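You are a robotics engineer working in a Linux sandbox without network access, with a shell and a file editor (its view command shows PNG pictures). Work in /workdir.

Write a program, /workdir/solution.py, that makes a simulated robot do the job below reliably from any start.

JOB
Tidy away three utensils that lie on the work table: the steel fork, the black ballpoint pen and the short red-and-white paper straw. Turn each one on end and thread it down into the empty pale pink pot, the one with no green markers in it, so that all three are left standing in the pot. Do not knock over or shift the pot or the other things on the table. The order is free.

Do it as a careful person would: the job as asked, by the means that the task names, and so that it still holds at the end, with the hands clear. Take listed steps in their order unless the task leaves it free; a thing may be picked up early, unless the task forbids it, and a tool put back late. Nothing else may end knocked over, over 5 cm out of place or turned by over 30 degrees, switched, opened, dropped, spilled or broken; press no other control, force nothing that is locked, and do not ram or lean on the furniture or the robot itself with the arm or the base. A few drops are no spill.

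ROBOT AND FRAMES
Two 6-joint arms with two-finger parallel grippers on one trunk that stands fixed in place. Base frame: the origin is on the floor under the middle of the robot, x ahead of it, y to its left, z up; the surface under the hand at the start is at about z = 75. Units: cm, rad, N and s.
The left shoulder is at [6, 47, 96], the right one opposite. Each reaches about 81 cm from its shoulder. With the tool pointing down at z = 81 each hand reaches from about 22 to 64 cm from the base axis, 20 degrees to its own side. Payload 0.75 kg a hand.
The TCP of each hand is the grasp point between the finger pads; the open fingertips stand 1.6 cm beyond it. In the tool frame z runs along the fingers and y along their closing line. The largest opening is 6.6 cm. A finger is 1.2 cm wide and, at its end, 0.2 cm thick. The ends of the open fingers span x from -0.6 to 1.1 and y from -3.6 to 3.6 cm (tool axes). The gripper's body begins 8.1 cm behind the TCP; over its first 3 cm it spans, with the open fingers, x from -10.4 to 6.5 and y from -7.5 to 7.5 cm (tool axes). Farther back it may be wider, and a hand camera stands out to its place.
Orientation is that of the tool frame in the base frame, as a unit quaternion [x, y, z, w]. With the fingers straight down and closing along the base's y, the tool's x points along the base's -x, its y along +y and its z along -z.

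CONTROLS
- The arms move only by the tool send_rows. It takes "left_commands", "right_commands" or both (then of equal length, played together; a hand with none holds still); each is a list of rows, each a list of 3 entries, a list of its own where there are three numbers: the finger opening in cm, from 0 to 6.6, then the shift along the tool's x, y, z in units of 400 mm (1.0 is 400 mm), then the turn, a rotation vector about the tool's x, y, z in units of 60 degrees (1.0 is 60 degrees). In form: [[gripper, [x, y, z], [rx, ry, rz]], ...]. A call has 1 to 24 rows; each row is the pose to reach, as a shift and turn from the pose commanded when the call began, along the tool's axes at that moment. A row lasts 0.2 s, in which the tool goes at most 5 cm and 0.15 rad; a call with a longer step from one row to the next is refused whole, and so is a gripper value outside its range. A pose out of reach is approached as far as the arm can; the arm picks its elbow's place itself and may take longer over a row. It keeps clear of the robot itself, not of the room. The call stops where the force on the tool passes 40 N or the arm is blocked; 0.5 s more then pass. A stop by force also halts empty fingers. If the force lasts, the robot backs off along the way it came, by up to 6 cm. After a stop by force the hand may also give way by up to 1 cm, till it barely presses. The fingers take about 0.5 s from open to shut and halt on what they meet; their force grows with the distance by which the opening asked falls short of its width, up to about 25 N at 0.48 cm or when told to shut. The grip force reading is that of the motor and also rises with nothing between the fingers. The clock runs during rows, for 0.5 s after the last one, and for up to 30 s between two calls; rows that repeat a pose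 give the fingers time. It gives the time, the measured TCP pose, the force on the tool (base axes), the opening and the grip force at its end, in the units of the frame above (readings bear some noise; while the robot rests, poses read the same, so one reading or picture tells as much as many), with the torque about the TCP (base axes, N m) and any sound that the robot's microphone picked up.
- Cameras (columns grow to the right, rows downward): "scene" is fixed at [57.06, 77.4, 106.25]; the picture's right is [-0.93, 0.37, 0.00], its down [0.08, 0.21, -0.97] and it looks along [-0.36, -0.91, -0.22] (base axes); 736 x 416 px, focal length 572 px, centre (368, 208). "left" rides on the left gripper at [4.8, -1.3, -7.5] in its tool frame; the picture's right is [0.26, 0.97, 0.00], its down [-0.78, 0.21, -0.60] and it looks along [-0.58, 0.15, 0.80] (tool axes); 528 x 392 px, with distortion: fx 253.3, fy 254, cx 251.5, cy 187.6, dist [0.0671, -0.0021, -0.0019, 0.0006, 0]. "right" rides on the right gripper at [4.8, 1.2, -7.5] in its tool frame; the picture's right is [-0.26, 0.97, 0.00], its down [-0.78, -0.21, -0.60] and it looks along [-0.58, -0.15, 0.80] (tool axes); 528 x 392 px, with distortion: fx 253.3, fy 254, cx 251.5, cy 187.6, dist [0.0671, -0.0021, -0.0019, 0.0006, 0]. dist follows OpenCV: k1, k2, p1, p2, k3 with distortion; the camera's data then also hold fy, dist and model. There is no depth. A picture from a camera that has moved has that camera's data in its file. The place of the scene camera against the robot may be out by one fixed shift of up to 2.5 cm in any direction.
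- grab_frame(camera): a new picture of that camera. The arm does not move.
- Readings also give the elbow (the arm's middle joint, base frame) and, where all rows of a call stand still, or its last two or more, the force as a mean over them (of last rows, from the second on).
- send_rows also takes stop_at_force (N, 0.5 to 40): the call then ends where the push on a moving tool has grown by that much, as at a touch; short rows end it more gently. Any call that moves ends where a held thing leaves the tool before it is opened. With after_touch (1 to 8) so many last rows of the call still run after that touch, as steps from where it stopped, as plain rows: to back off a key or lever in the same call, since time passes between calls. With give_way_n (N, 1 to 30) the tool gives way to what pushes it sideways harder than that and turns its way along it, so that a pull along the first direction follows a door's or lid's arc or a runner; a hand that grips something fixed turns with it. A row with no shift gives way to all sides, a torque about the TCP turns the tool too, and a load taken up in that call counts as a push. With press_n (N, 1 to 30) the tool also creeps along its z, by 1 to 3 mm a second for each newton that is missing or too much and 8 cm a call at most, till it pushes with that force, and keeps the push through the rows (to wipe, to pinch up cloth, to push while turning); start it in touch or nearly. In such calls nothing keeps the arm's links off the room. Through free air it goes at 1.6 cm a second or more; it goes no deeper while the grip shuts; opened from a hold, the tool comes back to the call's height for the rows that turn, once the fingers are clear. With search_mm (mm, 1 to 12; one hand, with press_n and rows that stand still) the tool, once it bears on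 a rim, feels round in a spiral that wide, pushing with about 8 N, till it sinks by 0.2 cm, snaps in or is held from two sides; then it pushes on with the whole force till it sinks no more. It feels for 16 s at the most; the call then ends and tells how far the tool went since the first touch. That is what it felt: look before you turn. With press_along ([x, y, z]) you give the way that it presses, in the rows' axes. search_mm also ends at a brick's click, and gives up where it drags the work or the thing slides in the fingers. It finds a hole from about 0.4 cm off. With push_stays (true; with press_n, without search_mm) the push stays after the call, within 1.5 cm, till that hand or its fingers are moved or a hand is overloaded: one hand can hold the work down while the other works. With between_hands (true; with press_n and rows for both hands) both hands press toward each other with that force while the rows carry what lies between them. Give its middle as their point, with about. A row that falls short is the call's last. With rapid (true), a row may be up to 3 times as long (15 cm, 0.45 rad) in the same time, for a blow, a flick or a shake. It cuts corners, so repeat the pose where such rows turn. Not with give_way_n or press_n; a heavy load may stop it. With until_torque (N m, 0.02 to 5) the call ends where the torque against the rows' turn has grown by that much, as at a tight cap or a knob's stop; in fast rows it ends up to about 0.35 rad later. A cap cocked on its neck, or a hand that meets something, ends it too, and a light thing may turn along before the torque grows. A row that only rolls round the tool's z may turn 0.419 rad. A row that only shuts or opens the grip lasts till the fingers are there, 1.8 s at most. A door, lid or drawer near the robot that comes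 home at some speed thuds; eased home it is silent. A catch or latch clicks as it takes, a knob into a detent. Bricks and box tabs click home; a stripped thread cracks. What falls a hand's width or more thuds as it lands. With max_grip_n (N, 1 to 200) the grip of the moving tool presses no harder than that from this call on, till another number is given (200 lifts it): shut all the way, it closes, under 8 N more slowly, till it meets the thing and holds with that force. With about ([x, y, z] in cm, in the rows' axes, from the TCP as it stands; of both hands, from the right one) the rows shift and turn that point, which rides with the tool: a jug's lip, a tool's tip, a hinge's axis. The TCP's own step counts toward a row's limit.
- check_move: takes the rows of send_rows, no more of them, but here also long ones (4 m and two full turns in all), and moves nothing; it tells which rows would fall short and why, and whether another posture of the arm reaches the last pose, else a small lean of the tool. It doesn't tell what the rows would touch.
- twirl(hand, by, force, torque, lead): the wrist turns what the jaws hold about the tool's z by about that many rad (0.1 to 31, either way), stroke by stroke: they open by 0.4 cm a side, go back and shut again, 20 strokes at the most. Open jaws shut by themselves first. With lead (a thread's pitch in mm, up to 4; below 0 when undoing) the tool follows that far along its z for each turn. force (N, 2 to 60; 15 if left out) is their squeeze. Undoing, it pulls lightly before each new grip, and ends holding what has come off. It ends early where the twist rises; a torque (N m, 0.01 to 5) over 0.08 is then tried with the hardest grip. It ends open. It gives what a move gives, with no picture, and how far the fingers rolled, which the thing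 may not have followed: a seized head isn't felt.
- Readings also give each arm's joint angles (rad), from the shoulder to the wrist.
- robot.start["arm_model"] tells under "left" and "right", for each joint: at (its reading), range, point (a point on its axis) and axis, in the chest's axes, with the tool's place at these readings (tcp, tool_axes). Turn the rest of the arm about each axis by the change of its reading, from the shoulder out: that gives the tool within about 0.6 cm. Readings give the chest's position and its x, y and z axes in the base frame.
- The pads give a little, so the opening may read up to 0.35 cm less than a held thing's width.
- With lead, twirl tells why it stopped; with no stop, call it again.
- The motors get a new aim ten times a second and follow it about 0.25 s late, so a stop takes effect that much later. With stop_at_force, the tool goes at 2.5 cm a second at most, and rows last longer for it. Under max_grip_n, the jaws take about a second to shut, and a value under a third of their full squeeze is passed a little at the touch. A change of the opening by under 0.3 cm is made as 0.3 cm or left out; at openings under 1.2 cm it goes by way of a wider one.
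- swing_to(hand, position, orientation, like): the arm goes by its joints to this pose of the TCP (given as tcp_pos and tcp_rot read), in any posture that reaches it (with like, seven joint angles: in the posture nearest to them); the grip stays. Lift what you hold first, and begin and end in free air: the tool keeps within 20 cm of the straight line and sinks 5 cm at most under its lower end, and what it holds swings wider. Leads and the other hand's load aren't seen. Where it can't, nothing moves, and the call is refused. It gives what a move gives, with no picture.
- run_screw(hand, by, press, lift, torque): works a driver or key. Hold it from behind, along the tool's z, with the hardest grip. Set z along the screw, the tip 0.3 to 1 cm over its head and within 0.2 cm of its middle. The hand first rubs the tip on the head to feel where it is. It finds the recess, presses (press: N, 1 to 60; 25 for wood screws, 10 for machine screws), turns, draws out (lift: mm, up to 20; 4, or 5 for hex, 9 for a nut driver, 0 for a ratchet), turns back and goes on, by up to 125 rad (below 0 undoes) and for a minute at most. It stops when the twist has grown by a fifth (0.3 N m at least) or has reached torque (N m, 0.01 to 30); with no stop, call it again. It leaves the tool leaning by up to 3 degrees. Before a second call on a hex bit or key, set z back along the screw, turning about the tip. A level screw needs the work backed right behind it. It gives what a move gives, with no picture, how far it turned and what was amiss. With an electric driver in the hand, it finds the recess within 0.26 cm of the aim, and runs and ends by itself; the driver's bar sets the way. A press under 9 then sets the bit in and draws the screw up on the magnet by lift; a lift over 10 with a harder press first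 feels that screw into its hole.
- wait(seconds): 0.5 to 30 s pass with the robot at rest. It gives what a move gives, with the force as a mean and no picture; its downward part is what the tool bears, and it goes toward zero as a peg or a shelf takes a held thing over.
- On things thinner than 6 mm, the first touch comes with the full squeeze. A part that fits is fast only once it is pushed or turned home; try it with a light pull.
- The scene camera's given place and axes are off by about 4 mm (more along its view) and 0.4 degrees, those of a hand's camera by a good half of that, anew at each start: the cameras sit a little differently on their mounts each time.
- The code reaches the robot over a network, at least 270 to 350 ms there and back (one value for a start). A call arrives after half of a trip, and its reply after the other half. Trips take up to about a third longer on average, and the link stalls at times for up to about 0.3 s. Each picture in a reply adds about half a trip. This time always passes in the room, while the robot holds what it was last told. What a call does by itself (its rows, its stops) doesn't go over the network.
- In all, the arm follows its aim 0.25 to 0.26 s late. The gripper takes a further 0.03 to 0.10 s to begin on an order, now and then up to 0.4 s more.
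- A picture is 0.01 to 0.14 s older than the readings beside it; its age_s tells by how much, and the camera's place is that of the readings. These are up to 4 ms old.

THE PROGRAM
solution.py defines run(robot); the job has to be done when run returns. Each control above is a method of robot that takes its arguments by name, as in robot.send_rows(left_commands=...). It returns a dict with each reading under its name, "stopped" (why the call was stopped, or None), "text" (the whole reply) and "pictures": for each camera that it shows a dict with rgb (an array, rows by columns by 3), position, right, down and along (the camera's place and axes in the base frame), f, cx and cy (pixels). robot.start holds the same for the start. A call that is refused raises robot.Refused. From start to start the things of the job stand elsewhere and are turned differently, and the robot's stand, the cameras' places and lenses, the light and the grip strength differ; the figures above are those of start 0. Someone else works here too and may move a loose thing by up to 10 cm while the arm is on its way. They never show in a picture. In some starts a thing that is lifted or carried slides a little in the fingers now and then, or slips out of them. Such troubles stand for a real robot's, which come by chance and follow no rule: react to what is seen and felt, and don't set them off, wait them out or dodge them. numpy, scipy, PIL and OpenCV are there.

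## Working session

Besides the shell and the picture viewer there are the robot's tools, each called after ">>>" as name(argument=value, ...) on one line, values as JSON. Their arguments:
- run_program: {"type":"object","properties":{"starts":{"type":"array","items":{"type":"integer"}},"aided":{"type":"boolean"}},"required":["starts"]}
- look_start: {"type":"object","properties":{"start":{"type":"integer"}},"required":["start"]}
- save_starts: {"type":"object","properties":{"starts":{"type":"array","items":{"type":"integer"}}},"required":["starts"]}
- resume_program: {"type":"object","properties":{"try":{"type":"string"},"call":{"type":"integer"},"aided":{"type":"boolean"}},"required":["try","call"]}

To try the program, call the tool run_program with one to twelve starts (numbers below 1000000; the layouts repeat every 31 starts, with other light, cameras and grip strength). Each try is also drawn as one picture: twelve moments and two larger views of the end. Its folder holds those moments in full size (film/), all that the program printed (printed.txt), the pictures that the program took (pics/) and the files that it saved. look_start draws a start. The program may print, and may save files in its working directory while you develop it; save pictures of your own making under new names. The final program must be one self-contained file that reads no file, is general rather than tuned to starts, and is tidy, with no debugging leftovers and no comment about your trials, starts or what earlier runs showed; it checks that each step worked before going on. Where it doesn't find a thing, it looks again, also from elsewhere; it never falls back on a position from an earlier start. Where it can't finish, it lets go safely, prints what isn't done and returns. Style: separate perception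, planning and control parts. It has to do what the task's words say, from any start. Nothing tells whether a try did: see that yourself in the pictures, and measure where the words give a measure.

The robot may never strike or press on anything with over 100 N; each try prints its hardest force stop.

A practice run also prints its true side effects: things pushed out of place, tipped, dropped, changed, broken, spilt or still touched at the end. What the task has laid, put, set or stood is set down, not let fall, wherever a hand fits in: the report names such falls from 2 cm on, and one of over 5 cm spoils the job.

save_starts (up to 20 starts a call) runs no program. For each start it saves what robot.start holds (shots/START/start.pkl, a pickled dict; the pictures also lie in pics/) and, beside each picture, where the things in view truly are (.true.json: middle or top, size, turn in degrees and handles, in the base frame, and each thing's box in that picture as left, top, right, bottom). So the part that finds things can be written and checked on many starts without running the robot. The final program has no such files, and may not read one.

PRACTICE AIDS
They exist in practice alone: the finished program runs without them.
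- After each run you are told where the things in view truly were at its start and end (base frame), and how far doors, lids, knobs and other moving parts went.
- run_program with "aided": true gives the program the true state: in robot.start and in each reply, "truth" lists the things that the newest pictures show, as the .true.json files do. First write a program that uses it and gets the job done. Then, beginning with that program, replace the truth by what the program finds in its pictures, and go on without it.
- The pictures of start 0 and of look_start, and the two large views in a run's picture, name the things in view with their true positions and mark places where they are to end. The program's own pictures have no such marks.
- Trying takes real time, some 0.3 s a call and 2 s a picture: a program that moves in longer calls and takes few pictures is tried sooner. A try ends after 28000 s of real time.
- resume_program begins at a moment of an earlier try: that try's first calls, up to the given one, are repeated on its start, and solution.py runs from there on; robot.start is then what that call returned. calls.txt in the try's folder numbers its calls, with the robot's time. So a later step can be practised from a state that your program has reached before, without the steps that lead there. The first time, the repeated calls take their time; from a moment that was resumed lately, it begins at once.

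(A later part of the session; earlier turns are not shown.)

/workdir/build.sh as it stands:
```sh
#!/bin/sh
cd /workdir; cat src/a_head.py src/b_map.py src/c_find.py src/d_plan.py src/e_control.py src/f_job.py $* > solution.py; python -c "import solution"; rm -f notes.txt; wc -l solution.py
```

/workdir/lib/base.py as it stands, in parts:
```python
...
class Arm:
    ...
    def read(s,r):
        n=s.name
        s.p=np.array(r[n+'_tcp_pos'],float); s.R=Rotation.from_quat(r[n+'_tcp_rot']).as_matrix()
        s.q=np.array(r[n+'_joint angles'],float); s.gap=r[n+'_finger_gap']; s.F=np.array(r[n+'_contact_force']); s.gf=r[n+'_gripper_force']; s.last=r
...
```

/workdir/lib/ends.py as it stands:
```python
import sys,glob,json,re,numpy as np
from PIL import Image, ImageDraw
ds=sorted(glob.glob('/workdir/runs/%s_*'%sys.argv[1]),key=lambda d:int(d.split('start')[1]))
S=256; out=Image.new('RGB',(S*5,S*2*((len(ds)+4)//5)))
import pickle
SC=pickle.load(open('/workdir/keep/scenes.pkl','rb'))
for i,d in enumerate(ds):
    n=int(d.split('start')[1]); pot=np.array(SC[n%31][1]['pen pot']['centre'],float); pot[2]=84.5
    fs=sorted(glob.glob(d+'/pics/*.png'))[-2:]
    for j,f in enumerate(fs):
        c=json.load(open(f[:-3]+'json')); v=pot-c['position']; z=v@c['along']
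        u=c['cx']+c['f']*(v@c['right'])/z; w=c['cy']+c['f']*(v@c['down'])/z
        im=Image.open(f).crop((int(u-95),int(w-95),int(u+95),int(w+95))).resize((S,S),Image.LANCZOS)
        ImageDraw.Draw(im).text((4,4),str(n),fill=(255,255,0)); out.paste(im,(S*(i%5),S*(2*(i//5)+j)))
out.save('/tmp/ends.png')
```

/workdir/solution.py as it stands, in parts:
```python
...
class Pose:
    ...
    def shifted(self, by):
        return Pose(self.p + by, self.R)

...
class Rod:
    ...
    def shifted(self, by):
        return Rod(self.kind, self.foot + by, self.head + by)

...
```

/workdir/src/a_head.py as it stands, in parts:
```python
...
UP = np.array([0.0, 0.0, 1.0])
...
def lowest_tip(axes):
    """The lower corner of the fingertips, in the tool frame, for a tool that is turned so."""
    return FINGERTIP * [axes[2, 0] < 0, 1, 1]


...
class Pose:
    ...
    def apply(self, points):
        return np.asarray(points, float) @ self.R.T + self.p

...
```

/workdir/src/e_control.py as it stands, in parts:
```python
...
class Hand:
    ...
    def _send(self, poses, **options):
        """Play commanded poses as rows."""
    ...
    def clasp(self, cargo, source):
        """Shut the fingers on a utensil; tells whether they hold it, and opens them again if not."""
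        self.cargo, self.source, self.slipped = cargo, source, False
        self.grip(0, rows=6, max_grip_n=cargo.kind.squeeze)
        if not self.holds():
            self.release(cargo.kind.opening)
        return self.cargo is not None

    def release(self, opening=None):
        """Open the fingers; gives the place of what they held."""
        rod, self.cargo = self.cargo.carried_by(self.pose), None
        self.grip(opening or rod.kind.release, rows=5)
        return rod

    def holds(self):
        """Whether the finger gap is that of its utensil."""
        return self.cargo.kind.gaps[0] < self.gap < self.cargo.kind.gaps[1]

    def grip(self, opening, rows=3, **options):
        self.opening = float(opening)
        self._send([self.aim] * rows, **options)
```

```bash
cd /workdir && cat src/a_head.py > solution.py && cat >> solution.py <<'E'
def run(robot):
    def show(r):
        P=Pose(np.array(r['left_tcp_pos']),Rotation.from_quat(r['left_tcp_rot']).as_matrix())
        print('z %.2f'%P.apply(lowest_tip(P.R))[2],'gap',r['left_finger_gap'],'Fz',r['left_contact_force'][2],r.get('stopped') or '',end=' | '); return P
    P=show(robot.start); last=3.0
    for gap in (2.33,1.67,1.0):
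        d=(P.R.T@UP*-(last-gap)/2*abs(P.R[2,1])/40).tolist(); last=gap
        show(robot.send_rows(left_commands=[[gap,d,[0,0,0]]]*4,max_grip_n=8))
    P=show(robot.send_rows(left_commands=[[0,[0,0,0],[0,0,0]]]*6,max_grip_n=8))
    show(robot.send_rows(left_commands=[[0,(P.R.T@UP*k/40).tolist(),[0,0,0]] for k in (2,3,4,5,6,7,7,7)]))
E
```

```text
(no output)
```

>>> resume_program(try="060_start66", call=48)

```text
start 66: the program ran to its end; ended at 114 s after 5 calls; force stops 0; side effects: straw is still touched; picture: runs/067_start66/film.png
truly, at the start (base frame, cm): fork middle [45.1, -8.5, 75.8], turned 0.0 degrees; pot top [28.4, 0.6, 75.7], turned 109.0 degrees; ballpoint pen middle [35.6, 34.3, 75.4], turned 178.0 degrees; paper straw middle [60.4, 12.4, 75.6], turned 64.0 degrees; pen pot middle [28.4, 0.6, 79.4], turned 109.0 degrees; used glove middle [54.1, 24.8, 76.4]; record card middle [54.8, -3.6, 75.1], turned -88.0 degrees; scent menu middle [57.0, 24.7, 75.1], turned -88.0 degrees; metal sheet middle [58.3, 17.4, 75.0], turned -89.0 degrees; instruction card middle [58.5, 11.3, 75.2], turned -90.0 degrees; scent menu middle [59.0, 12.0, 75.1], turned -91.0 degrees; ink pad middle [51.0, 52.5, 75.8], turned -90.0 degrees; jigger middle [67.3, -5.3, 79.3], turned -90.0 degrees; mixing glass middle [74.1, 24.6, 83.2], turned -90.0 degrees; scent strip middle [68.2, 9.1, 75.2], turned 95.0 degrees; spray button middle [67.5, -29.4, 85.4], slid to -0.0 (shut 0.0, open 0.4)
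truly, at the end (base frame, cm): fork middle [45.1, -8.5, 75.8], turned 0.0 degrees; pot top [28.4, 0.6, 75.7], turned 109.0 degrees; ballpoint pen middle [35.6, 34.3, 75.4], turned 178.0 degrees; paper straw middle [59.8, 12.4, 79.7], turned 64.0 degrees; metal sheet middle [58.3, 17.4, 75.0], turned -89.0 degrees; scent menu middle [58.7, 12.0, 75.1], turned -92.0 degrees; instruction card middle [58.4, 11.2, 75.2], turned -91.0 degrees; scent menu middle [56.8, 24.6, 75.1], turned -88.0 degrees; used glove middle [53.9, 24.8, 76.4]; scent strip middle [68.5, 8.9, 75.1], turned 94.0 degrees; mixing glass middle [74.1, 24.6, 83.2], turned -90.0 degrees; scent strip middle [72.7, 8.2, 75.0], turned 98.0 degrees; wick middle [77.0, 12.1, 81.8], turned -90.0 degrees; two-wick candle jar middle [77.8, 12.4, 79.7], turned -50.0 degrees; wick middle [79.0, 13.3, 81.3], turned -90.0 degrees; record card middle [54.8, -3.6, 75.1], turned -88.0 degrees
truly, parts that move: spray button slides from 0 (shut) to 4 (open) mm: -0 at the start, -0 to -0 on the way, -0 at the end
z 75.36 gap 3.0 Fz 8.4  | z 75.26 gap 2.37 Fz 5.0  | z 75.16 gap 1.76 Fz 5.2  | z 74.93 gap 0.92 Fz 4.5  | z 74.93 gap 0.69 Fz 5.4  | z 78.86 gap 0.69 Fz -8.1  |
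```

>>> resume_program(try="063_start438", call=51)

```text
start 438: the program ran to its end; ended at 123 s after 5 calls; force stops 0; side effects: straw is still touched; picture: runs/068_start438/film.png
truly, at the start (base frame, cm): fork middle [45.1, -8.5, 75.8], turned 0.0 degrees; pot top [28.4, 0.6, 75.7], turned 109.0 degrees; ballpoint pen middle [35.6, 34.3, 75.4], turned 178.0 degrees; paper straw middle [60.4, 12.4, 75.6], turned 64.0 degrees; pen pot middle [28.4, 0.6, 79.4], turned 109.0 degrees; used glove middle [54.1, 24.8, 76.4]; scent menu middle [57.0, 24.7, 75.1], turned -88.0 degrees; record card middle [54.8, -3.6, 75.1], turned -88.0 degrees; metal sheet middle [58.3, 17.4, 75.0], turned -89.0 degrees; instruction card middle [58.5, 11.3, 75.2], turned -90.0 degrees; scent menu middle [59.0, 12.0, 75.1], turned -91.0 degrees; jigger middle [67.3, -5.3, 79.3], turned -90.0 degrees; ink pad middle [51.0, 52.5, 75.8], turned -90.0 degrees; mixing glass middle [74.1, 24.6, 83.2], turned -90.0 degrees; scent strip middle [68.2, 9.1, 75.2], turned 95.0 degrees; spray button middle [67.5, -29.4, 85.4], slid to -0.0 (shut 0.0, open 0.4)
truly, at the end (base frame, cm): fork middle [45.1, -8.5, 75.8], turned 0.0 degrees; pot top [28.4, 0.6, 75.7], turned 109.0 degrees; ballpoint pen middle [35.6, 34.3, 75.4], turned 178.0 degrees; paper straw middle [59.7, 12.5, 79.2], turned 64.0 degrees; metal sheet middle [58.3, 17.3, 75.0], turned -89.0 degrees; scent menu middle [58.6, 12.1, 75.1], turned -91.0 degrees; instruction card middle [58.4, 11.2, 75.2], turned -90.0 degrees; scent menu middle [56.8, 24.7, 75.1], turned -88.0 degrees; used glove middle [53.8, 24.9, 76.4]; scent strip middle [68.5, 8.9, 75.1], turned 94.0 degrees; mixing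 glass middle [74.1, 24.6, 83.2], turned -90.0 degrees; scent strip middle [72.7, 8.2, 75.0], turned 98.0 degrees; wick middle [77.0, 12.1, 81.8], turned -90.0 degrees; two-wick candle jar middle [77.8, 12.4, 79.7], turned -50.0 degrees; wick middle [79.0, 13.3, 81.3], turned -90.0 degrees; record card middle [54.8, -3.6, 75.1], turned -88.0 degrees
truly, parts that move: spray button slides from 0 (shut) to 4 (open) mm: -0 at the start, -0 to -0 on the way, -0 at the end
z 75.33 gap 2.99 Fz 7.1  | z 75.23 gap 2.38 Fz 5.6  | z 75.15 gap 1.76 Fz 7.0  | z 75.04 gap 1.12 Fz 6.0  | z 75.01 gap 0.72 Fz 5.6  | z 78.51 gap 0.72 Fz -7.7  |
```

>>> resume_program(try="061_start66", call=54)

```text
start 66: the program ran to its end; ended at 121 s after 5 calls; force stops 0; side effects: straw is still touched; picture: runs/069_start66/film.png
truly, at the start (base frame, cm): fork middle [45.1, -8.5, 75.8], turned 0.0 degrees; pot top [28.4, 0.6, 75.7], turned 109.0 degrees; ballpoint pen middle [35.6, 34.3, 75.4], turned 178.0 degrees; paper straw middle [60.4, 12.4, 75.6], turned 64.0 degrees; pen pot middle [28.4, 0.6, 79.4], turned 109.0 degrees; used glove middle [54.1, 24.8, 76.4]; record card middle [54.8, -3.6, 75.1], turned -88.0 degrees; scent menu middle [57.0, 24.7, 75.1], turned -88.0 degrees; metal sheet middle [58.3, 17.4, 75.0], turned -89.0 degrees; instruction card middle [58.5, 11.3, 75.2], turned -90.0 degrees; scent menu middle [59.0, 12.0, 75.1], turned -91.0 degrees; ink pad middle [51.0, 52.5, 75.8], turned -90.0 degrees; jigger middle [67.3, -5.3, 79.3], turned -90.0 degrees; mixing glass middle [74.1, 24.6, 83.2], turned -90.0 degrees; scent strip middle [68.2, 9.1, 75.2], turned 95.0 degrees; spray button middle [67.5, -29.4, 85.4], slid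 to -0.0 (shut 0.0, open 0.4)
truly, at the end (base frame, cm): fork middle [45.1, -8.5, 75.8], turned 0.0 degrees; pot top [28.4, 0.6, 75.7], turned 109.0 degrees; ballpoint pen middle [35.6, 34.3, 75.4], turned 178.0 degrees; paper straw middle [59.7, 12.5, 79.3], turned 63.0 degrees; metal sheet middle [58.4, 17.3, 75.0], turned -89.0 degrees; scent menu middle [59.0, 11.9, 75.1], turned -92.0 degrees; instruction card middle [58.8, 11.0, 75.2], turned -91.0 degrees; scent menu middle [57.0, 24.6, 75.1], turned -88.0 degrees; used glove middle [54.1, 24.7, 76.4]; scent strip middle [68.9, 8.8, 75.1], turned 89.0 degrees; mixing glass middle [74.1, 24.6, 83.2], turned -90.0 degrees; scent strip middle [72.7, 8.2, 75.0], turned 98.0 degrees; wick middle [77.0, 12.1, 81.8], turned -90.0 degrees; two-wick candle jar middle [77.8, 12.4, 79.7], turned -50.0 degrees; wick middle [79.0, 13.3, 81.3], turned -90.0 degrees; record card middle [54.8, -3.6, 75.1], turned -88.0 degrees
truly, parts that move: spray button slides from 0 (shut) to 4 (open) mm: -0 at the start, -0 to -0 on the way, -0 at the end
z 75.35 gap 2.99 Fz 6.5  | z 75.25 gap 2.37 Fz 6.4  | z 75.11 gap 1.77 Fz 6.8  | z 75.05 gap 1.37 Fz 6.0  | z 74.93 gap 0.65 Fz 5.7  | z 78.53 gap 0.65 Fz -9.2  |
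```

```bash
cd /workdir && cp keep/solution_v7.py solution.py
```

```text
(no output)
```

```bash
cd /workdir && python - <<'E'
p='src/e_control.py'; s=open(p).read()
old='''        self.cargo, self.source, self.slipped = cargo, source, False
        self.grip(0, rows=6, max_grip_n=cargo.kind.squeeze)
        if not self.holds():
            self.release(cargo.kind.opening)
        return self.cargo is not None
'''
new='''        self.cargo, self.source, self.slipped = cargo, source, False
        cant = abs(source.R[2, 1])
        if cant > 0.05:
            self._close_in(cant, cargo.kind.squeeze)
        self.grip(0, rows=6, max_grip_n=cargo.kind.squeeze)
        if not self.holds():
            self.release(cargo.kind.opening)
        return self.cargo is not None

    def _close_in(self, cant, squeeze):
        """Narrow canted fingers in stages while the hand sinks, so that the lower tip stays on the surface."""
        for opening in np.linspace(self.opening, 1.0, 4)[1:].tolist():
            aim = self.aim.shifted((opening - self.opening) / 2 * cant * UP)
            self.opening = opening
            self._send([aim] * 4, max_grip_n=squeeze)
'''
assert s.count(old)==1; s=s.replace(old,new)
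open(p,'w').write(s)
E
./build.sh && mkdir -p keep/v8 && cp src/*.py keep/v8/ && cp solution.py keep/solution_v8.py && md5sum solution.py; awk 'length>120' solution.py; python -c "print([(s,s%31) for s in (469,500,531,562,444,445,446,447,448,449,450,455)])"
```

```text
1858 solution.py
4bd9d7b8721e15635abc1a12f41f5438  solution.py
[(469, 4), (500, 4), (531, 4), (562, 4), (444, 10), (445, 11), (446, 12), (447, 13), (448, 14), (449, 15), (450, 16), (455, 21)]
```

>>> run_program(starts=[469,500,531,562,444,445,446,447,448,449,450,455])

```text
start 469: the program ran to its end; ended at 485 s after 255 calls; force stops 3, the hardest at 47 N; side effects: none; picture: runs/070_start469/film.png
truly, at the start (base frame, cm): fork middle [45.1, -8.5, 75.8], turned 0.0 degrees; pot top [28.4, 0.6, 75.7], turned 109.0 degrees; ballpoint pen middle [35.6, 34.3, 75.4], turned 178.0 degrees; paper straw middle [60.4, 12.4, 75.6], turned 64.0 degrees; pen pot middle [28.4, 0.6, 79.4], turned 109.0 degrees; used glove middle [54.1, 24.8, 76.4]; scent menu middle [57.0, 24.7, 75.1], turned -88.0 degrees; ink pad middle [51.0, 52.5, 75.8], turned -90.0 degrees; record card middle [54.8, -3.6, 75.1], turned -88.0 degrees; metal sheet middle [58.3, 17.4, 75.0], turned -89.0 degrees; scent menu middle [59.0, 12.0, 75.1], turned -91.0 degrees; instruction card middle [58.5, 11.3, 75.2], turned -90.0 degrees; mixing glass middle [74.1, 24.6, 83.2], turned -90.0 degrees; rubber stamp middle [44.5, 63.5, 78.9], turned -90.0 degrees
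truly, at the end (base frame, cm): fork middle [30.7, 1.7, 82.9], turned -160.0 degrees; pot top [28.4, 0.6, 75.7], turned 109.0 degrees; ballpoint pen middle [30.4, -0.1, 83.0], turned -6.0 degrees; paper straw middle [29.0, -0.9, 80.6], turned -91.0 degrees; rubber stamp middle [44.5, 63.5, 78.9], turned -90.0 degrees; ink pad middle [51.0, 52.5, 75.8], turned -90.0 degrees; dial middle [47.0, 72.5, 79.8], turned to 0.0 degrees (shut 0.0, open 355.0); kitchen timer middle [47.0, 72.5, 76.7], turned -90.0 degrees; gift card middle [56.0, 64.5, 75.0], turned -86.0 degrees
truly, parts that move: dial turns from 0 (shut) to 355 (open) degrees: 0 at the start, 0 to 0 on the way, 0 at the end; spray button slides from 0 (shut) to 4 (open) mm: -0 at the start, -0 to -0 on the way, -0 at the end
pen: the left arm was stopped: stopped in row 1 (left hand): the force on the tool passed its limit at 47 N (the readings are from after the stop); the commanded pose is now the measured one
pen: the left arm was stopped: stopped in row 1 (left hand): the force on the tool passed its limit at 47 N (the readings are from after the stop); the commanded pose is now the measured one
pen: the left arm was stopped: stopped in row 1 (left hand): the force on the tool passed its limit at 40 N (the readings are from after the stop); the commanded pose is now the measured one
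All three stand in the pot.

start 500: the program ran to its end; ended at 421 s after 194 calls; force stops 0; side effects: none; picture: runs/070_start500/film.png
truly, at the start (base frame, cm): fork middle [45.1, -8.5, 75.8], turned 0.0 degrees; pot top [28.4, 0.6, 75.7], turned 109.0 degrees; ballpoint pen middle [35.6, 34.3, 75.4], turned 178.0 degrees; paper straw middle [60.4, 12.4, 75.6], turned 64.0 degrees; pen pot middle [28.4, 0.6, 79.4], turned 109.0 degrees; record card middle [54.8, -3.6, 75.1], turned -88.0 degrees; used glove middle [54.1, 24.8, 76.4]; scent menu middle [57.0, 24.7, 75.1], turned -88.0 degrees; instruction card middle [58.5, 11.3, 75.2], turned -90.0 degrees; metal sheet middle [58.3, 17.4, 75.0], turned -89.0 degrees; scent menu middle [59.0, 12.0, 75.1], turned -91.0 degrees; jigger middle [67.3, -5.3, 79.3], turned -90.0 degrees; scent strip middle [68.2, 9.1, 75.2], turned 95.0 degrees; ink pad middle [51.0, 52.5, 75.8], turned -90.0 degrees; wipe sachet middle [70.9, -13.3, 75.1], turned 172.0 degrees; mixing glass middle [74.1, 24.6, 83.2], turned -90.0 degrees
truly, at the end (base frame, cm): fork middle [28.5, 3.0, 83.1], turned -101.0 degrees; pot top [28.4, 0.6, 75.7], turned 109.0 degrees; ballpoint pen middle [29.7, 2.1, 82.5], turned 14.0 degrees; paper straw middle [28.0, -1.1, 80.3], turned -21.0 degrees; rubber stamp middle [44.5, 63.5, 78.9], turned -90.0 degrees; ink pad middle [51.0, 52.5, 75.8], turned -90.0 degrees
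truly, parts that move: dial turns from 0 (shut) to 355 (open) degrees: 0 at the start, 0 to 0 on the way, 0 at the end; spray button slides from 0 (shut) to 4 (open) mm: -0 at the start, -0 to -0 on the way, -0 at the end
fork: the right arm was stopped: stopped in row 5 (right hand): the held thing left the tool; the commanded pose is now the measured one
All three stand in the pot.

start 531: the program ran to its end; ended at 299 s after 136 calls; force stops 0; side effects: none; picture: runs/070_start531/film.png
truly, at the start (base frame, cm): fork middle [45.1, -8.5, 75.8], turned 0.0 degrees; pot top [28.4, 0.6, 75.7], turned 109.0 degrees; ballpoint pen middle [35.6, 34.3, 75.4], turned 178.0 degrees; paper straw middle [60.4, 12.4, 75.6], turned 64.0 degrees; pen pot middle [28.4, 0.6, 79.4], turned 109.0 degrees; used glove middle [54.1, 24.8, 76.4]; scent menu middle [57.0, 24.7, 75.1], turned -88.0 degrees; record card middle [54.8, -3.6, 75.1], turned -88.0 degrees; metal sheet middle [58.3, 17.4, 75.0], turned -89.0 degrees; ink pad middle [51.0, 52.5, 75.8], turned -90.0 degrees; instruction card middle [58.5, 11.3, 75.2], turned -90.0 degrees; scent menu middle [59.0, 12.0, 75.1], turned -91.0 degrees; rubber stamp middle [44.5, 63.5, 78.9], turned -90.0 degrees; mixing glass middle [74.1, 24.6, 83.2], turned -90.0 degrees; jigger middle [67.3, -5.3, 79.3], turned -90.0 degrees; scent strip middle [68.2, 9.1, 75.2], turned 95.0 degrees
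truly, at the end (base frame, cm): fork middle [30.5, 2.2, 83.0], turned -154.0 degrees; pot top [28.4, 0.6, 75.7], turned 109.0 degrees; ballpoint pen middle [30.4, 0.3, 82.5], turned 134.0 degrees; paper straw middle [28.5, -0.8, 80.5], turned -93.0 degrees; rubber stamp middle [44.5, 63.5, 78.9], turned -90.0 degrees; ink pad middle [51.0, 52.5, 75.8], turned -90.0 degrees; dial middle [47.0, 72.5, 79.8], turned to 0.0 degrees (shut 0.0, open 355.0); kitchen timer middle [47.0, 72.5, 76.7], turned -90.0 degrees; gift card middle [56.0, 64.5, 75.0], turned -86.0 degrees
truly, parts that move: dial turns from 0 (shut) to 355 (open) degrees: 0 at the start, 0 to 0 on the way, 0 at the end; spray button slides from 0 (shut) to 4 (open) mm: -0 at the start, -0 to -0 on the way, -0 at the end
All three stand in the pot.

start 562: the program ran to its end; ended at 288 s after 131 calls; force stops 0; side effects: none; picture: runs/070_start562/film.png
truly, at the start (base frame, cm): fork middle [45.1, -8.5, 75.8], turned 0.0 degrees; pot top [28.4, 0.6, 75.7], turned 109.0 degrees; ballpoint pen middle [35.6, 34.3, 75.4], turned 178.0 degrees; paper straw middle [60.4, 12.4, 75.6], turned 64.0 degrees; pen pot middle [28.4, 0.6, 79.4], turned 109.0 degrees; used glove middle [54.1, 24.8, 76.4]; scent menu middle [57.0, 24.7, 75.1], turned -88.0 degrees; record card middle [54.8, -3.6, 75.1], turned -88.0 degrees; metal sheet middle [58.3, 17.4, 75.0], turned -89.0 degrees; ink pad middle [51.0, 52.5, 75.8], turned -90.0 degrees; scent menu middle [59.0, 12.0, 75.1], turned -91.0 degrees; instruction card middle [58.5, 11.3, 75.2], turned -90.0 degrees; mixing glass middle [74.1, 24.6, 83.2], turned -90.0 degrees; jigger middle [67.3, -5.2, 79.3], turned -90.0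 degrees; rubber stamp middle [44.5, 63.5, 78.9], turned -90.0 degrees; putty lump middle [74.4, 42.2, 75.9], turned 16.0 degrees
truly, at the end (base frame, cm): fork middle [30.5, 2.1, 83.0], turned -159.0 degrees; pot top [28.4, 0.6, 75.7], turned 109.0 degrees; ballpoint pen middle [30.5, 1.1, 82.5], turned 154.0 degrees; paper straw middle [28.7, -0.7, 80.5], turned -91.0 degrees; rubber stamp middle [44.5, 63.5, 78.9], turned -90.0 degrees; ink pad middle [51.0, 52.5, 75.8], turned -90.0 degrees; dial middle [47.0, 72.5, 79.8], turned to 0.0 degrees (shut 0.0, open 355.0); kitchen timer middle [47.0, 72.5, 76.7], turned -90.0 degrees; gift card middle [56.0, 64.5, 75.0], turned -86.0 degrees
truly, parts that move: dial turns from 0 (shut) to 355 (open) degrees: 0 at the start, 0 to 0 on the way, 0 at the end; spray button slides from 0 (shut) to 4 (open) mm: -0 at the start, -0 to -0 on the way, -0 at the end
All three stand in the pot.

start 444: the program ran to its end; ended at 397 s after 195 calls; force stops 0; side effects: none; picture: runs/070_start444/film.png
truly, at the start (base frame, cm): fork middle [25.9, -37.9, 75.8], turned -45.0 degrees; pot top [22.8, -23.3, 75.7], turned -6.0 degrees; ballpoint pen middle [39.2, 5.1, 75.4], turned 17.0 degrees; paper straw middle [50.9, -35.2, 75.6], turned -107.0 degrees; jigger middle [43.9, -51.3, 79.3], turned -135.0 degrees; pen pot middle [22.8, -23.3, 79.4], turned -6.0 degrees; record card middle [36.2, -41.3, 75.1], turned -133.0 degrees; spray button middle [26.9, -68.5, 85.4], slid to -0.0 (shut 0.0, open 0.4); spray head middle [26.9, -68.5, 80.1], turned -95.0 degrees; wipe sachet middle [40.7, -59.5, 75.1], turned 127.0 degrees; crumpled tissue middle [48.6, -56.1, 76.3]; spray bottle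 middle [26.9, -68.5, 79.0], turned -95.0 degrees; instruction card middle [49.3, -33.3, 75.2], turned -135.0 degrees; scent strip middle [54.7, -41.8, 75.2], turned 50.0 degrees; scent menu middle [50.2, -33.3, 75.1], turned -136.0 degrees; scent strip middle [47.4, -66.2, 77.0], turned 158.0 degrees
truly, at the end (base frame, cm): fork middle [25.1, -24.5, 83.0], turned 166.0 degrees; pot top [22.8, -23.3, 75.7], turned -6.0 degrees; ballpoint pen middle [24.5, -22.9, 82.3], turned 169.0 degrees; spray button middle [26.9, -68.5, 85.4], slid to -0.0 (shut 0.0, open 0.4); spray head middle [26.9, -68.5, 80.1], turned -95.0 degrees; jigger middle [43.9, -51.3, 79.3], turned -135.0 degrees; record card middle [36.2, -41.3, 75.1], turned -133.0 degrees; spray bottle middle [26.9, -68.5, 79.0], turned -95.0 degrees; wipe sachet middle [40.7, -59.5, 75.1], turned 127.0 degrees; crumpled tissue middle [48.6, -56.1, 76.3]; pen pot middle [22.8, -23.3, 79.4], turned -6.0 degrees; scent strip middle [47.4, -66.2, 77.0], turned 158.0 degrees; scent strip middle [46.8, -69.3, 78.1], turned -166.0 degrees; dish with the vanilla bean strip middle [50.0, -66.0, 76.5], turned -135.0 degrees; instruction card middle [49.4, -33.3, 75.2], turned -135.0 degrees; scent strip middle [54.7, -41.8, 75.2], turned 50.0 degrees
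truly, parts that move: spray button slides from 0 (shut) to 4 (open) mm: -0 at the start, -0 to -0 on the way, -0 at the end; dial turns from 0 (shut) to 355 (open) degrees: 0 at the start, 0 to 0 on the way, 0 at the end
fork: it seems to have been moved
All three stand in the pot.

start 445: the program ran to its end; ended at 272 s after 126 calls; force stops 0; side effects: none; picture: runs/070_start445/film.png
truly, at the start (base frame, cm): fork middle [50.1, -3.5, 75.8], turned 0.0 degrees; pot top [34.4, 9.5, 75.7], turned 172.0 degrees; ballpoint pen middle [38.5, 26.3, 75.4], turned 160.0 degrees; paper straw middle [58.8, 17.7, 75.6], turned -84.0 degrees; pen pot middle [34.4, 9.5, 79.4], turned 172.0 degrees; metal sheet middle [62.9, -58.8, 75.1], turned -93.0 degrees; used glove middle [59.1, 29.8, 76.4]; scent menu middle [62.0, 29.7, 75.1], turned -88.0 degrees; metal sheet middle [63.3, 22.4, 75.0], turned -89.0 degrees; candle jar middle [68.9, -50.1, 79.8], turned -20.0 degrees; instruction card middle [63.5, 16.3, 75.2], turned -90.0 degrees; scent menu middle [64.0, 17.0, 75.1], turned -91.0 degrees; record card middle [59.8, 1.4, 75.1], turned -88.0 degrees; ink pad middle [56.0, 57.5, 75.8], turned -90.0 degrees; mixing glass middle [79.1, 29.6, 83.2], turned -90.0 degrees; scent strip middle [73.2, 14.1, 75.2], turned 95.0 degrees
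truly, at the end (base frame, cm): fork middle [36.3, 11.2, 82.9], turned -140.0 degrees; pot top [34.4, 9.5, 75.7], turned 172.0 degrees; ballpoint pen middle [36.2, 10.0, 82.4], turned 46.0 degrees; paper straw middle [36.0, 8.1, 80.8], turned 111.0 degrees; rubber stamp middle [49.5, 68.5, 78.9], turned -90.0 degrees; ink pad middle [56.0, 57.5, 75.8], turned -90.0 degrees; dial middle [52.0, 77.5, 79.8], turned to 0.0 degrees (shut 0.0, open 355.0)
truly, parts that move: dial turns from 0 (shut) to 355 (open) degrees: 0 at the start, 0 to 0 on the way, 0 at the end; spray button slides from 0 (shut) to 4 (open) mm: -0 at the start, -0 to -0 on the way, -0 at the end
All three stand in the pot.

start 446: the program ran to its end; ended at 269 s after 130 calls; force stops 0; side effects: none; picture: runs/070_start446/film.png
truly, at the start (base frame, cm): fork middle [45.1, -13.5, 75.8], turned 0.0 degrees; pot top [32.2, 5.8, 75.7], turned -48.0 degrees; ballpoint pen middle [36.1, 24.3, 75.4], turned 72.0 degrees; paper straw middle [59.5, 6.4, 75.6], turned -35.0 degrees; pen pot middle [32.2, 5.8, 79.4], turned -48.0 degrees; used glove middle [54.1, 19.8, 76.4]; scent menu middle [57.0, 19.7, 75.1], turned -88.0 degrees; record card middle [54.8, -8.6, 75.1], turned -88.0 degrees; metal sheet middle [58.3, 12.4, 75.0], turned -89.0 degrees; instruction card middle [58.5, 6.3, 75.2], turned -90.0 degrees; scent menu middle [59.0, 7.0, 75.1], turned -91.0 degrees
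truly, at the end (base frame, cm): fork middle [34.8, 5.8, 83.0], turned -164.0 degrees; pot top [32.2, 5.8, 75.7], turned -48.0 degrees; ballpoint pen middle [34.2, 6.6, 82.5], turned 61.0 degrees; paper straw middle [32.9, 7.0, 80.5], turned -130.0 degrees
truly, parts that move: dial turns from 0 (shut) to 355 (open) degrees: 0 at the start, 0 to 0 on the way, 0 at the end; kitchen scale tare button slides from 0 (shut) to 2 (open) mm: -0 at the start, -0 to -0 on the way, -0 at the end; spray button slides from 0 (shut) to 4 (open) mm: -0 at the start, -0 to -0 on the way, -0 at the end
All three stand in the pot.

start 447: the program ran to its end; ended at 269 s after 127 calls; force stops 0; side effects: none; picture: runs/070_start447/film.png
truly, at the start (base frame, cm): fork middle [45.1, -3.5, 75.8], turned 0.0 degrees; pot top [27.7, 6.7, 75.7], turned 100.0 degrees; ballpoint pen middle [39.0, 36.0, 75.4], turned -69.0 degrees; paper straw middle [56.3, 15.0, 75.6], turned -176.0 degrees; metal sheet middle [57.9, -58.8, 75.1], turned -93.0 degrees; used glove middle [54.1, 29.8, 76.4]; scent menu middle [57.0, 29.7, 75.1], turned -88.0 degrees; candle jar middle [63.9, -50.1, 79.8], turned -20.0 degrees; ink pad middle [51.0, 57.5, 75.8], turned -90.0 degrees; metal sheet middle [58.3, 22.4, 75.0], turned -89.0 degrees; scent menu middle [59.0, 17.0, 75.1], turned -91.0 degrees; instruction card middle [58.5, 16.3, 75.2], turned -90.0 degrees; pen pot middle [27.7, 6.7, 79.4], turned 100.0 degrees; rubber stamp middle [44.5, 68.5, 78.9], turned -90.0 degrees; scent strip middle [73.0, -74.9, 75.0], turned 21.0 degrees; mixing glass middle [74.1, 29.6, 83.2], turned -90.0 degrees
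truly, at the end (base frame, cm): fork middle [29.8, 8.5, 83.1], turned -140.0 degrees; pot top [27.7, 6.7, 75.7], turned 100.0 degrees; ballpoint pen middle [29.5, 6.4, 82.5], turned -170.0 degrees; paper straw middle [29.0, 6.8, 80.5], turned 28.0 degrees; rubber stamp middle [44.5, 68.5, 78.9], turned -90.0 degrees; ink pad middle [51.0, 57.5, 75.8], turned -90.0 degrees; dial middle [47.0, 77.5, 79.8], turned to 0.0 degrees (shut 0.0, open 355.0); metal sheet middle [57.9, -58.8, 75.1], turned -93.0 degrees; kitchen timer middle [47.0, 77.5, 76.7], turned -90.0 degrees
truly, parts that move: dial turns from 0 (shut) to 355 (open) degrees: 0 at the start, 0 to 0 on the way, 0 at the end; spray button slides from 0 (shut) to 4 (open) mm: -0 at the start, -0 to -0 on the way, -0 at the end
All three stand in the pot.

start 448: the program ran to its end; ended at 277 s after 129 calls; force stops 0; side effects: none; picture: runs/070_start448/film.png
truly, at the start (base frame, cm): fork middle [50.1, -3.5, 75.8], turned 0.0 degrees; pot top [27.3, 12.4, 75.7], turned -4.0 degrees; ballpoint pen middle [39.2, 30.3, 75.4], turned 55.0 degrees; paper straw middle [64.6, 17.4, 75.6], turned 125.0 degrees; pen pot middle [27.3, 12.4, 79.4], turned -4.0 degrees; used glove middle [59.1, 29.8, 76.4]; scent menu middle [62.0, 29.7, 75.1], turned -88.0 degrees; metal sheet middle [63.3, 22.4, 75.0], turned -89.0 degrees; instruction card middle [63.5, 16.3, 75.2], turned -90.0 degrees; scent menu middle [64.0, 17.0, 75.1], turned -91.0 degrees; ink pad middle [56.0, 57.5, 75.8], turned -90.0 degrees; record card middle [59.8, 1.4, 75.1], turned -88.0 degrees; mixing glass middle [79.1, 29.6, 83.2], turned -90.0 degrees; rubber stamp middle [49.5, 68.5, 78.9], turned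 -90.0 degrees
truly, at the end (base frame, cm): fork middle [28.5, 15.0, 83.2], turned -116.0 degrees; pot top [27.3, 12.4, 75.7], turned -4.0 degrees; ballpoint pen middle [29.2, 12.5, 82.4], turned -151.0 degrees; paper straw middle [28.3, 11.1, 80.4], turned 27.0 degrees
truly, parts that move: dial turns from 0 (shut) to 355 (open) degrees: 0 at the start, 0 to 0 on the way, 0 at the end; spray button slides from 0 (shut) to 4 (open) mm: -0 at the start, -0 to -0 on the way, -0 at the end
All three stand in the pot.

start 449: the program ran to its end; ended at 255 s after 127 calls; force stops 0; side effects: none; picture: runs/070_start449/film.png
truly, at the start (base frame, cm): fork middle [45.1, -3.5, 75.8], turned 0.0 degrees; pot top [34.4, 18.9, 75.7], turned 14.0 degrees; ballpoint pen middle [35.3, 33.9, 75.4], turned -128.0 degrees; paper straw middle [58.9, 17.6, 75.6], turned -137.0 degrees; metal sheet middle [57.9, -58.8, 75.1], turned -93.0 degrees; candle jar middle [63.9, -50.1, 79.8], turned -20.0 degrees; pen pot middle [34.4, 18.9, 79.4], turned 14.0 degrees; used glove middle [54.1, 29.8, 76.4]; scent menu middle [57.0, 29.7, 75.1], turned -88.0 degrees; ink pad middle [51.0, 57.5, 75.8], turned -90.0 degrees; scent strip middle [68.3, -39.9, 78.3], turned -120.0 degrees; metal sheet middle [58.3, 22.4, 75.0], turned -89.0 degrees; scent strip middle [73.0, -74.9, 75.0], turned 21.0 degrees; scent strip middle [72.4, -79.0, 75.0], turned 8.0 degrees; scent strip middle [71.2, -40.2, 77.9], turned -100.0 degrees; rubber stamp middle [44.5, 68.5, 78.9], turned -90.0 degrees
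truly, at the end (base frame, cm): fork middle [36.4, 18.6, 83.5], turned 165.0 degrees; pot top [34.4, 18.9, 75.7], turned 14.0 degrees; ballpoint pen middle [36.1, 18.5, 82.3], turned 164.0 degrees; paper straw middle [34.6, 17.7, 80.3], turned -11.0 degrees; ink pad middle [51.0, 57.5, 75.8], turned -90.0 degrees; pen pot middle [34.4, 18.9, 79.4], turned 14.0 degrees; metal sheet middle [57.9, -58.8, 75.1], turned -93.0 degrees; used glove middle [54.2, 29.8, 76.4]
truly, parts that move: dial turns from 0 (shut) to 355 (open) degrees: 0 at the start, 0 to 0 on the way, 0 at the end; spray button slides from 0 (shut) to 4 (open) mm: -0 at the start, -0 to -0 on the way, -0 at the end
All three stand in the pot.

start 450: the program ran to its end; ended at 316 s after 154 calls; force stops 0; side effects: none; picture: runs/070_start450/film.png
truly, at the start (base frame, cm): fork middle [50.1, -8.5, 75.8], turned 0.0 degrees; pot top [42.5, 2.7, 75.7], turned -28.0 degrees; ballpoint pen middle [34.3, 32.1, 75.4], turned -65.0 degrees; paper straw middle [65.0, 11.4, 75.6], turned -22.0 degrees; pen pot middle [42.5, 2.7, 79.4], turned -28.0 degrees; used glove middle [59.1, 24.8, 76.4]; scent menu middle [62.0, 24.7, 75.1], turned -88.0 degrees; record card middle [59.8, -3.6, 75.1], turned -88.0 degrees; ink pad middle [56.0, 52.5, 75.8], turned -90.0 degrees; metal sheet middle [63.3, 17.4, 75.0], turned -89.0 degrees
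truly, at the end (base frame, cm): fork middle [44.3, 4.6, 82.9], turned -143.0 degrees; pot top [42.5, 2.7, 75.7], turned -28.0 degrees; ballpoint pen middle [44.4, 2.2, 82.4], turned -50.0 degrees; paper straw middle [43.3, 1.3, 80.6], turned 135.0 degrees
truly, parts that move: dial turns from 0 (shut) to 355 (open) degrees: 0 at the start, 0 to 0 on the way, 0 at the end; spray button slides from 0 (shut) to 4 (open) mm: -0 at the start, -0 to -0 on the way, -0 at the end
All three stand in the pot.

start 455: the program ran to its end; ended at 335 s after 156 calls; force stops 0; side effects: none; picture: runs/070_start455/film.png
truly, at the start (base frame, cm): fork middle [45.1, -8.5, 75.8], turned 0.0 degrees; pot top [27.5, 6.8, 75.7], turned -180.0 degrees; ballpoint pen middle [32.8, 21.5, 75.4], turned 20.0 degrees; paper straw middle [62.3, 14.3, 75.6], turned -159.0 degrees; pen pot middle [27.5, 6.8, 79.4], turned -180.0 degrees; used glove middle [54.1, 24.8, 76.4]; scent menu middle [57.0, 24.7, 75.1], turned -88.0 degrees; record card middle [54.8, -3.6, 75.1], turned -88.0 degrees; metal sheet middle [58.3, 17.4, 75.0], turned -89.0 degrees; ink pad middle [51.0, 52.5, 75.8], turned -90.0 degrees; instruction card middle [58.5, 11.3, 75.2], turned -90.0 degrees; scent menu middle [59.0, 12.0, 75.1], turned -91.0 degrees; jigger middle [67.3, -5.3, 79.3], turned -90.0 degrees; mixing glass middle [74.1, 24.6, 83.2], turned -90.0 degrees; spray button middle [67.5, -29.4, 85.4], slid to -0.0 (shut 0.0, open 0.4); rubber stamp middle [44.5, 63.5, 78.9], turned -90.0 degrees
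truly, at the end (base frame, cm): fork middle [28.7, 9.0, 83.0], turned -128.0 degrees; pot top [27.5, 6.8, 75.7], turned -180.0 degrees; ballpoint pen middle [29.2, 8.0, 82.5], turned -5.0 degrees; paper straw middle [29.0, 6.3, 80.6], turned -5.0 degrees
truly, parts that move: spray button slides from 0 (shut) to 4 (open) mm: -0 at the start, -0 to -0 on the way, -0 at the end; dial turns from 0 (shut) to 355 (open) degrees: 0 at the start, 0 to 0 on the way, 0 at the end
fork: the right arm was stopped: stopped in row 6 (right hand): the held thing left the tool; the commanded pose is now the measured one
fork: it seems to have been moved
All three stand in the pot.
```

```bash
cd /workdir && md5sum solution.py keep/solution_v8.py && python lib/ends.py 070 && ls
```

```text
4bd9d7b8721e15635abc1a12f41f5438  solution.py
4bd9d7b8721e15635abc1a12f41f5438  keep/solution_v8.py
build.sh
exp
keep
lib
pics
res.txt
runs
sheet.py
shots
solution.py
src
start0
tool_list.py
v
```

```bash
cd /workdir && cat lib/ends.py; ls -d */ ; ls tries 2>/dev/null | tail -20
```

```text
import sys,glob,json,re,numpy as np
from PIL import Image, ImageDraw
ds=sorted(glob.glob('/workdir/runs/%s_*'%sys.argv[1]),key=lambda d:int(d.split('start')[1]))
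S=256; out=Image.new('RGB',(S*5,S*2*((len(ds)+4)//5)))
import pickle
SC=pickle.load(open('/workdir/keep/scenes.pkl','rb'))
for i,d in enumerate(ds):
    n=int(d.split('start')[1]); pot=np.array(SC[n%31][1]['pen pot']['centre'],float); pot[2]=84.5
    fs=sorted(glob.glob(d+'/pics/*.png'))[-2:]
    for j,f in enumerate(fs):
        c=json.load(open(f[:-3]+'json')); v=pot-c['position']; z=v@c['along']
        u=c['cx']+c['f']*(v@c['right'])/z; w=c['cy']+c['f']*(v@c['down'])/z
        im=Image.open(f).crop((int(u-95),int(w-95),int(u+95),int(w+95))).resize((S,S),Image.LANCZOS)
        ImageDraw.Draw(im).text((4,4),str(n),fill=(255,255,0)); out.paste(im,(S*(i%5),S*(2*(i//5)+j)))
out.save('/tmp/ends.png')
exp/
keep/
lib/
pics/
runs/
shots/
src/
start0/
v/
```

View /tmp/ends.png

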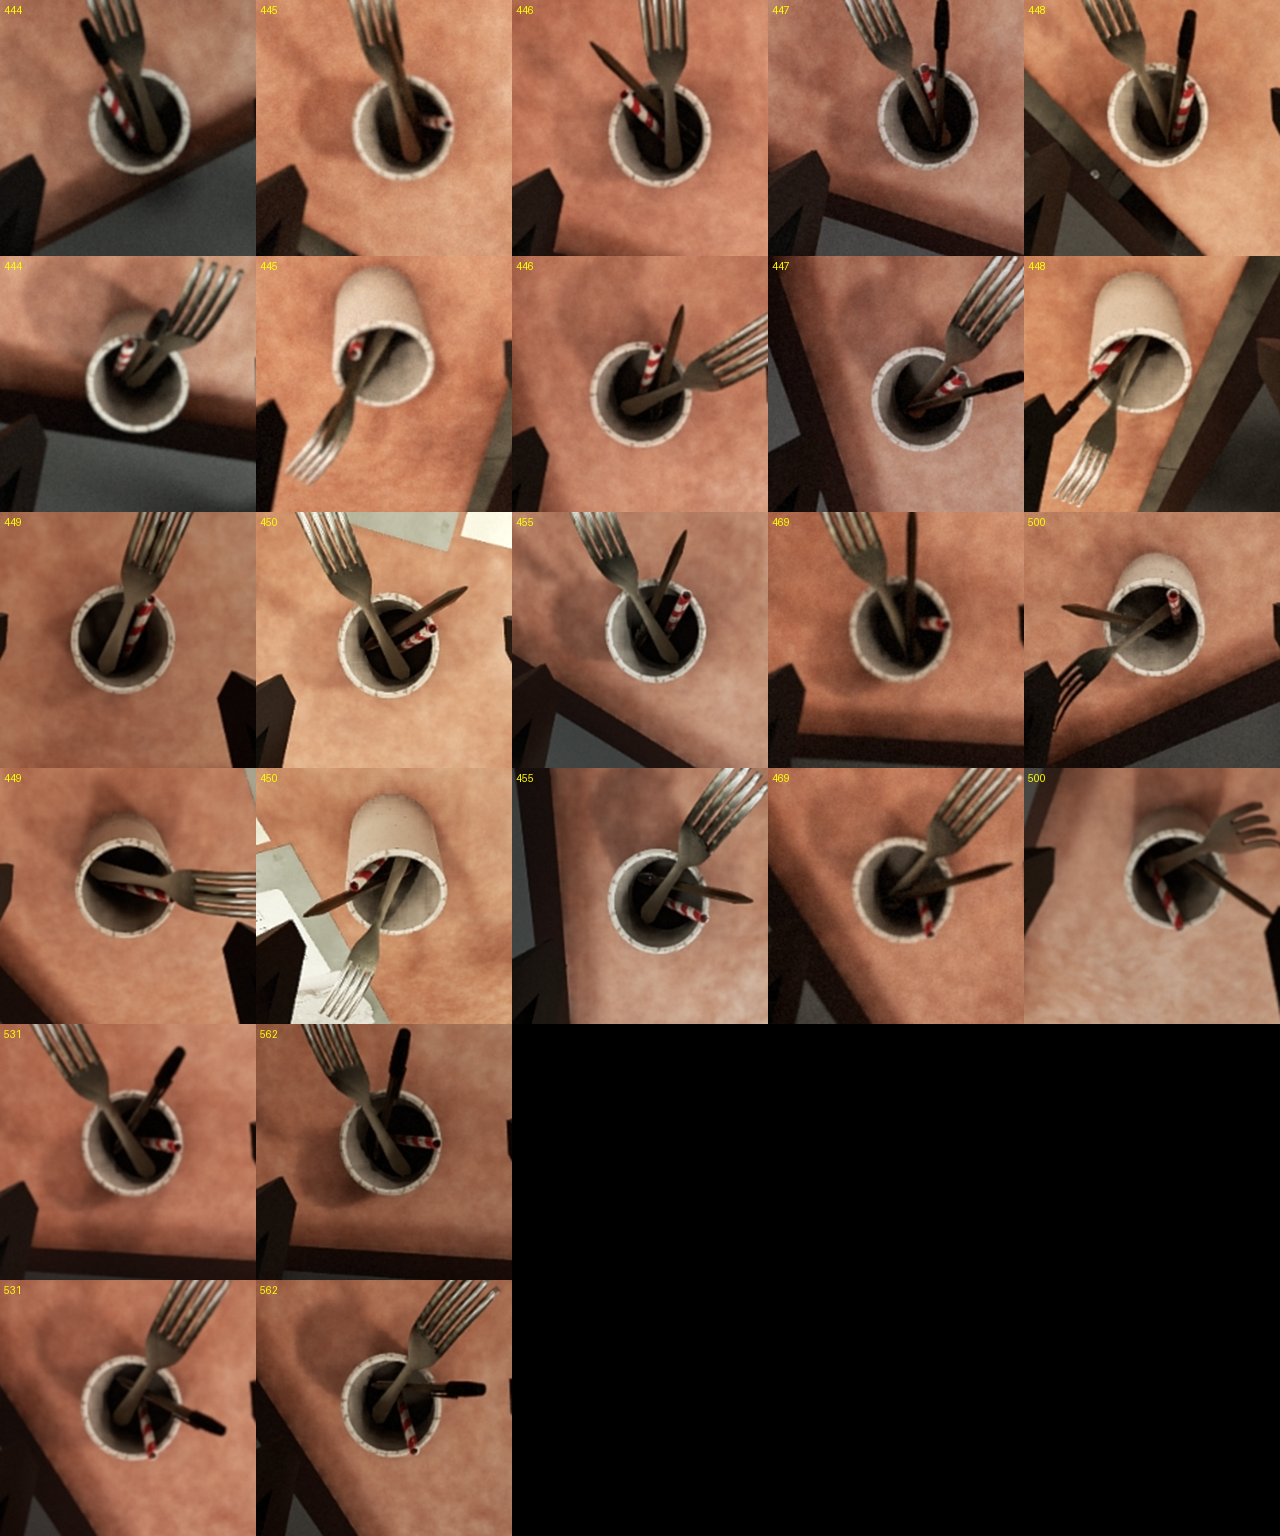

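```bash
cd /workdir && ls -d runs/070* && ls runs/070*444* runs/070*444*/film && cat runs/070*444*/printed.txt; echo ------; cat runs/070*469*/printed.txt; ls lib
```

```text
runs/070_start444
runs/070_start445
runs/070_start446
runs/070_start447
runs/070_start448
runs/070_start449
runs/070_start450
runs/070_start455
runs/070_start469
runs/070_start500
runs/070_start531
runs/070_start562
runs/070_start444:
calls.txt
film
film.png
pics
printed.txt
solution.py

runs/070_start444/film:
00_0s.png
01_19s.png
02_45s.png
03_65s.png
04_101s.png
05_123s.png
06_158s.png
07_188s.png
08_234s.png
09_277s.png
10_344s.png
11_397s.png
fork: it seems to have been moved
All three stand in the pot.
------
pen: the left arm was stopped: stopped in row 1 (left hand): the force on the tool passed its limit at 47 N (the readings are from after the stop); the commanded pose is now the measured one
pen: the left arm was stopped: stopped in row 1 (left hand): the force on the tool passed its limit at 47 N (the readings are from after the stop); the commanded pose is now the measured one
pen: the left arm was stopped: stopped in row 1 (left hand): the force on the tool passed its limit at 40 N (the readings are from after the stop); the commanded pose is now the measured one
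All three stand in the pot.
ba_test.py
base.py
data.py
ed.py
ends.py
fit_fr.py
fit_off.py
fric.py
fric2.py
plan2.py
plan3.py
plan_test.py
scenes.py
summ.py
t1.py
t10.py
t11.py
t12.py
t13.py
t14.py
t15.py
t16.py
t17.py
t18.py
t19.py
t2.py
t20.py
t21.py
t22.py
t23.py
t24.py
t25.py
t26.py
t27.py
t28.py
t3.py
t30.py
t31.py
t32.py
t33.py
t34.py
t35.py
t36.py
t37.py
t38.py
t39.py
t4.py
t40.py
t41.py
t42.py
t43.py
t44.py
t45.py
t46.py
t47.py
t48.py
t49.py
t5.py
t50.py
t51.py
t52.py
t53.py
t54.py
t55.py
t56.py
t6.py
t7.py
t8.py
t9.py
touches.py
```

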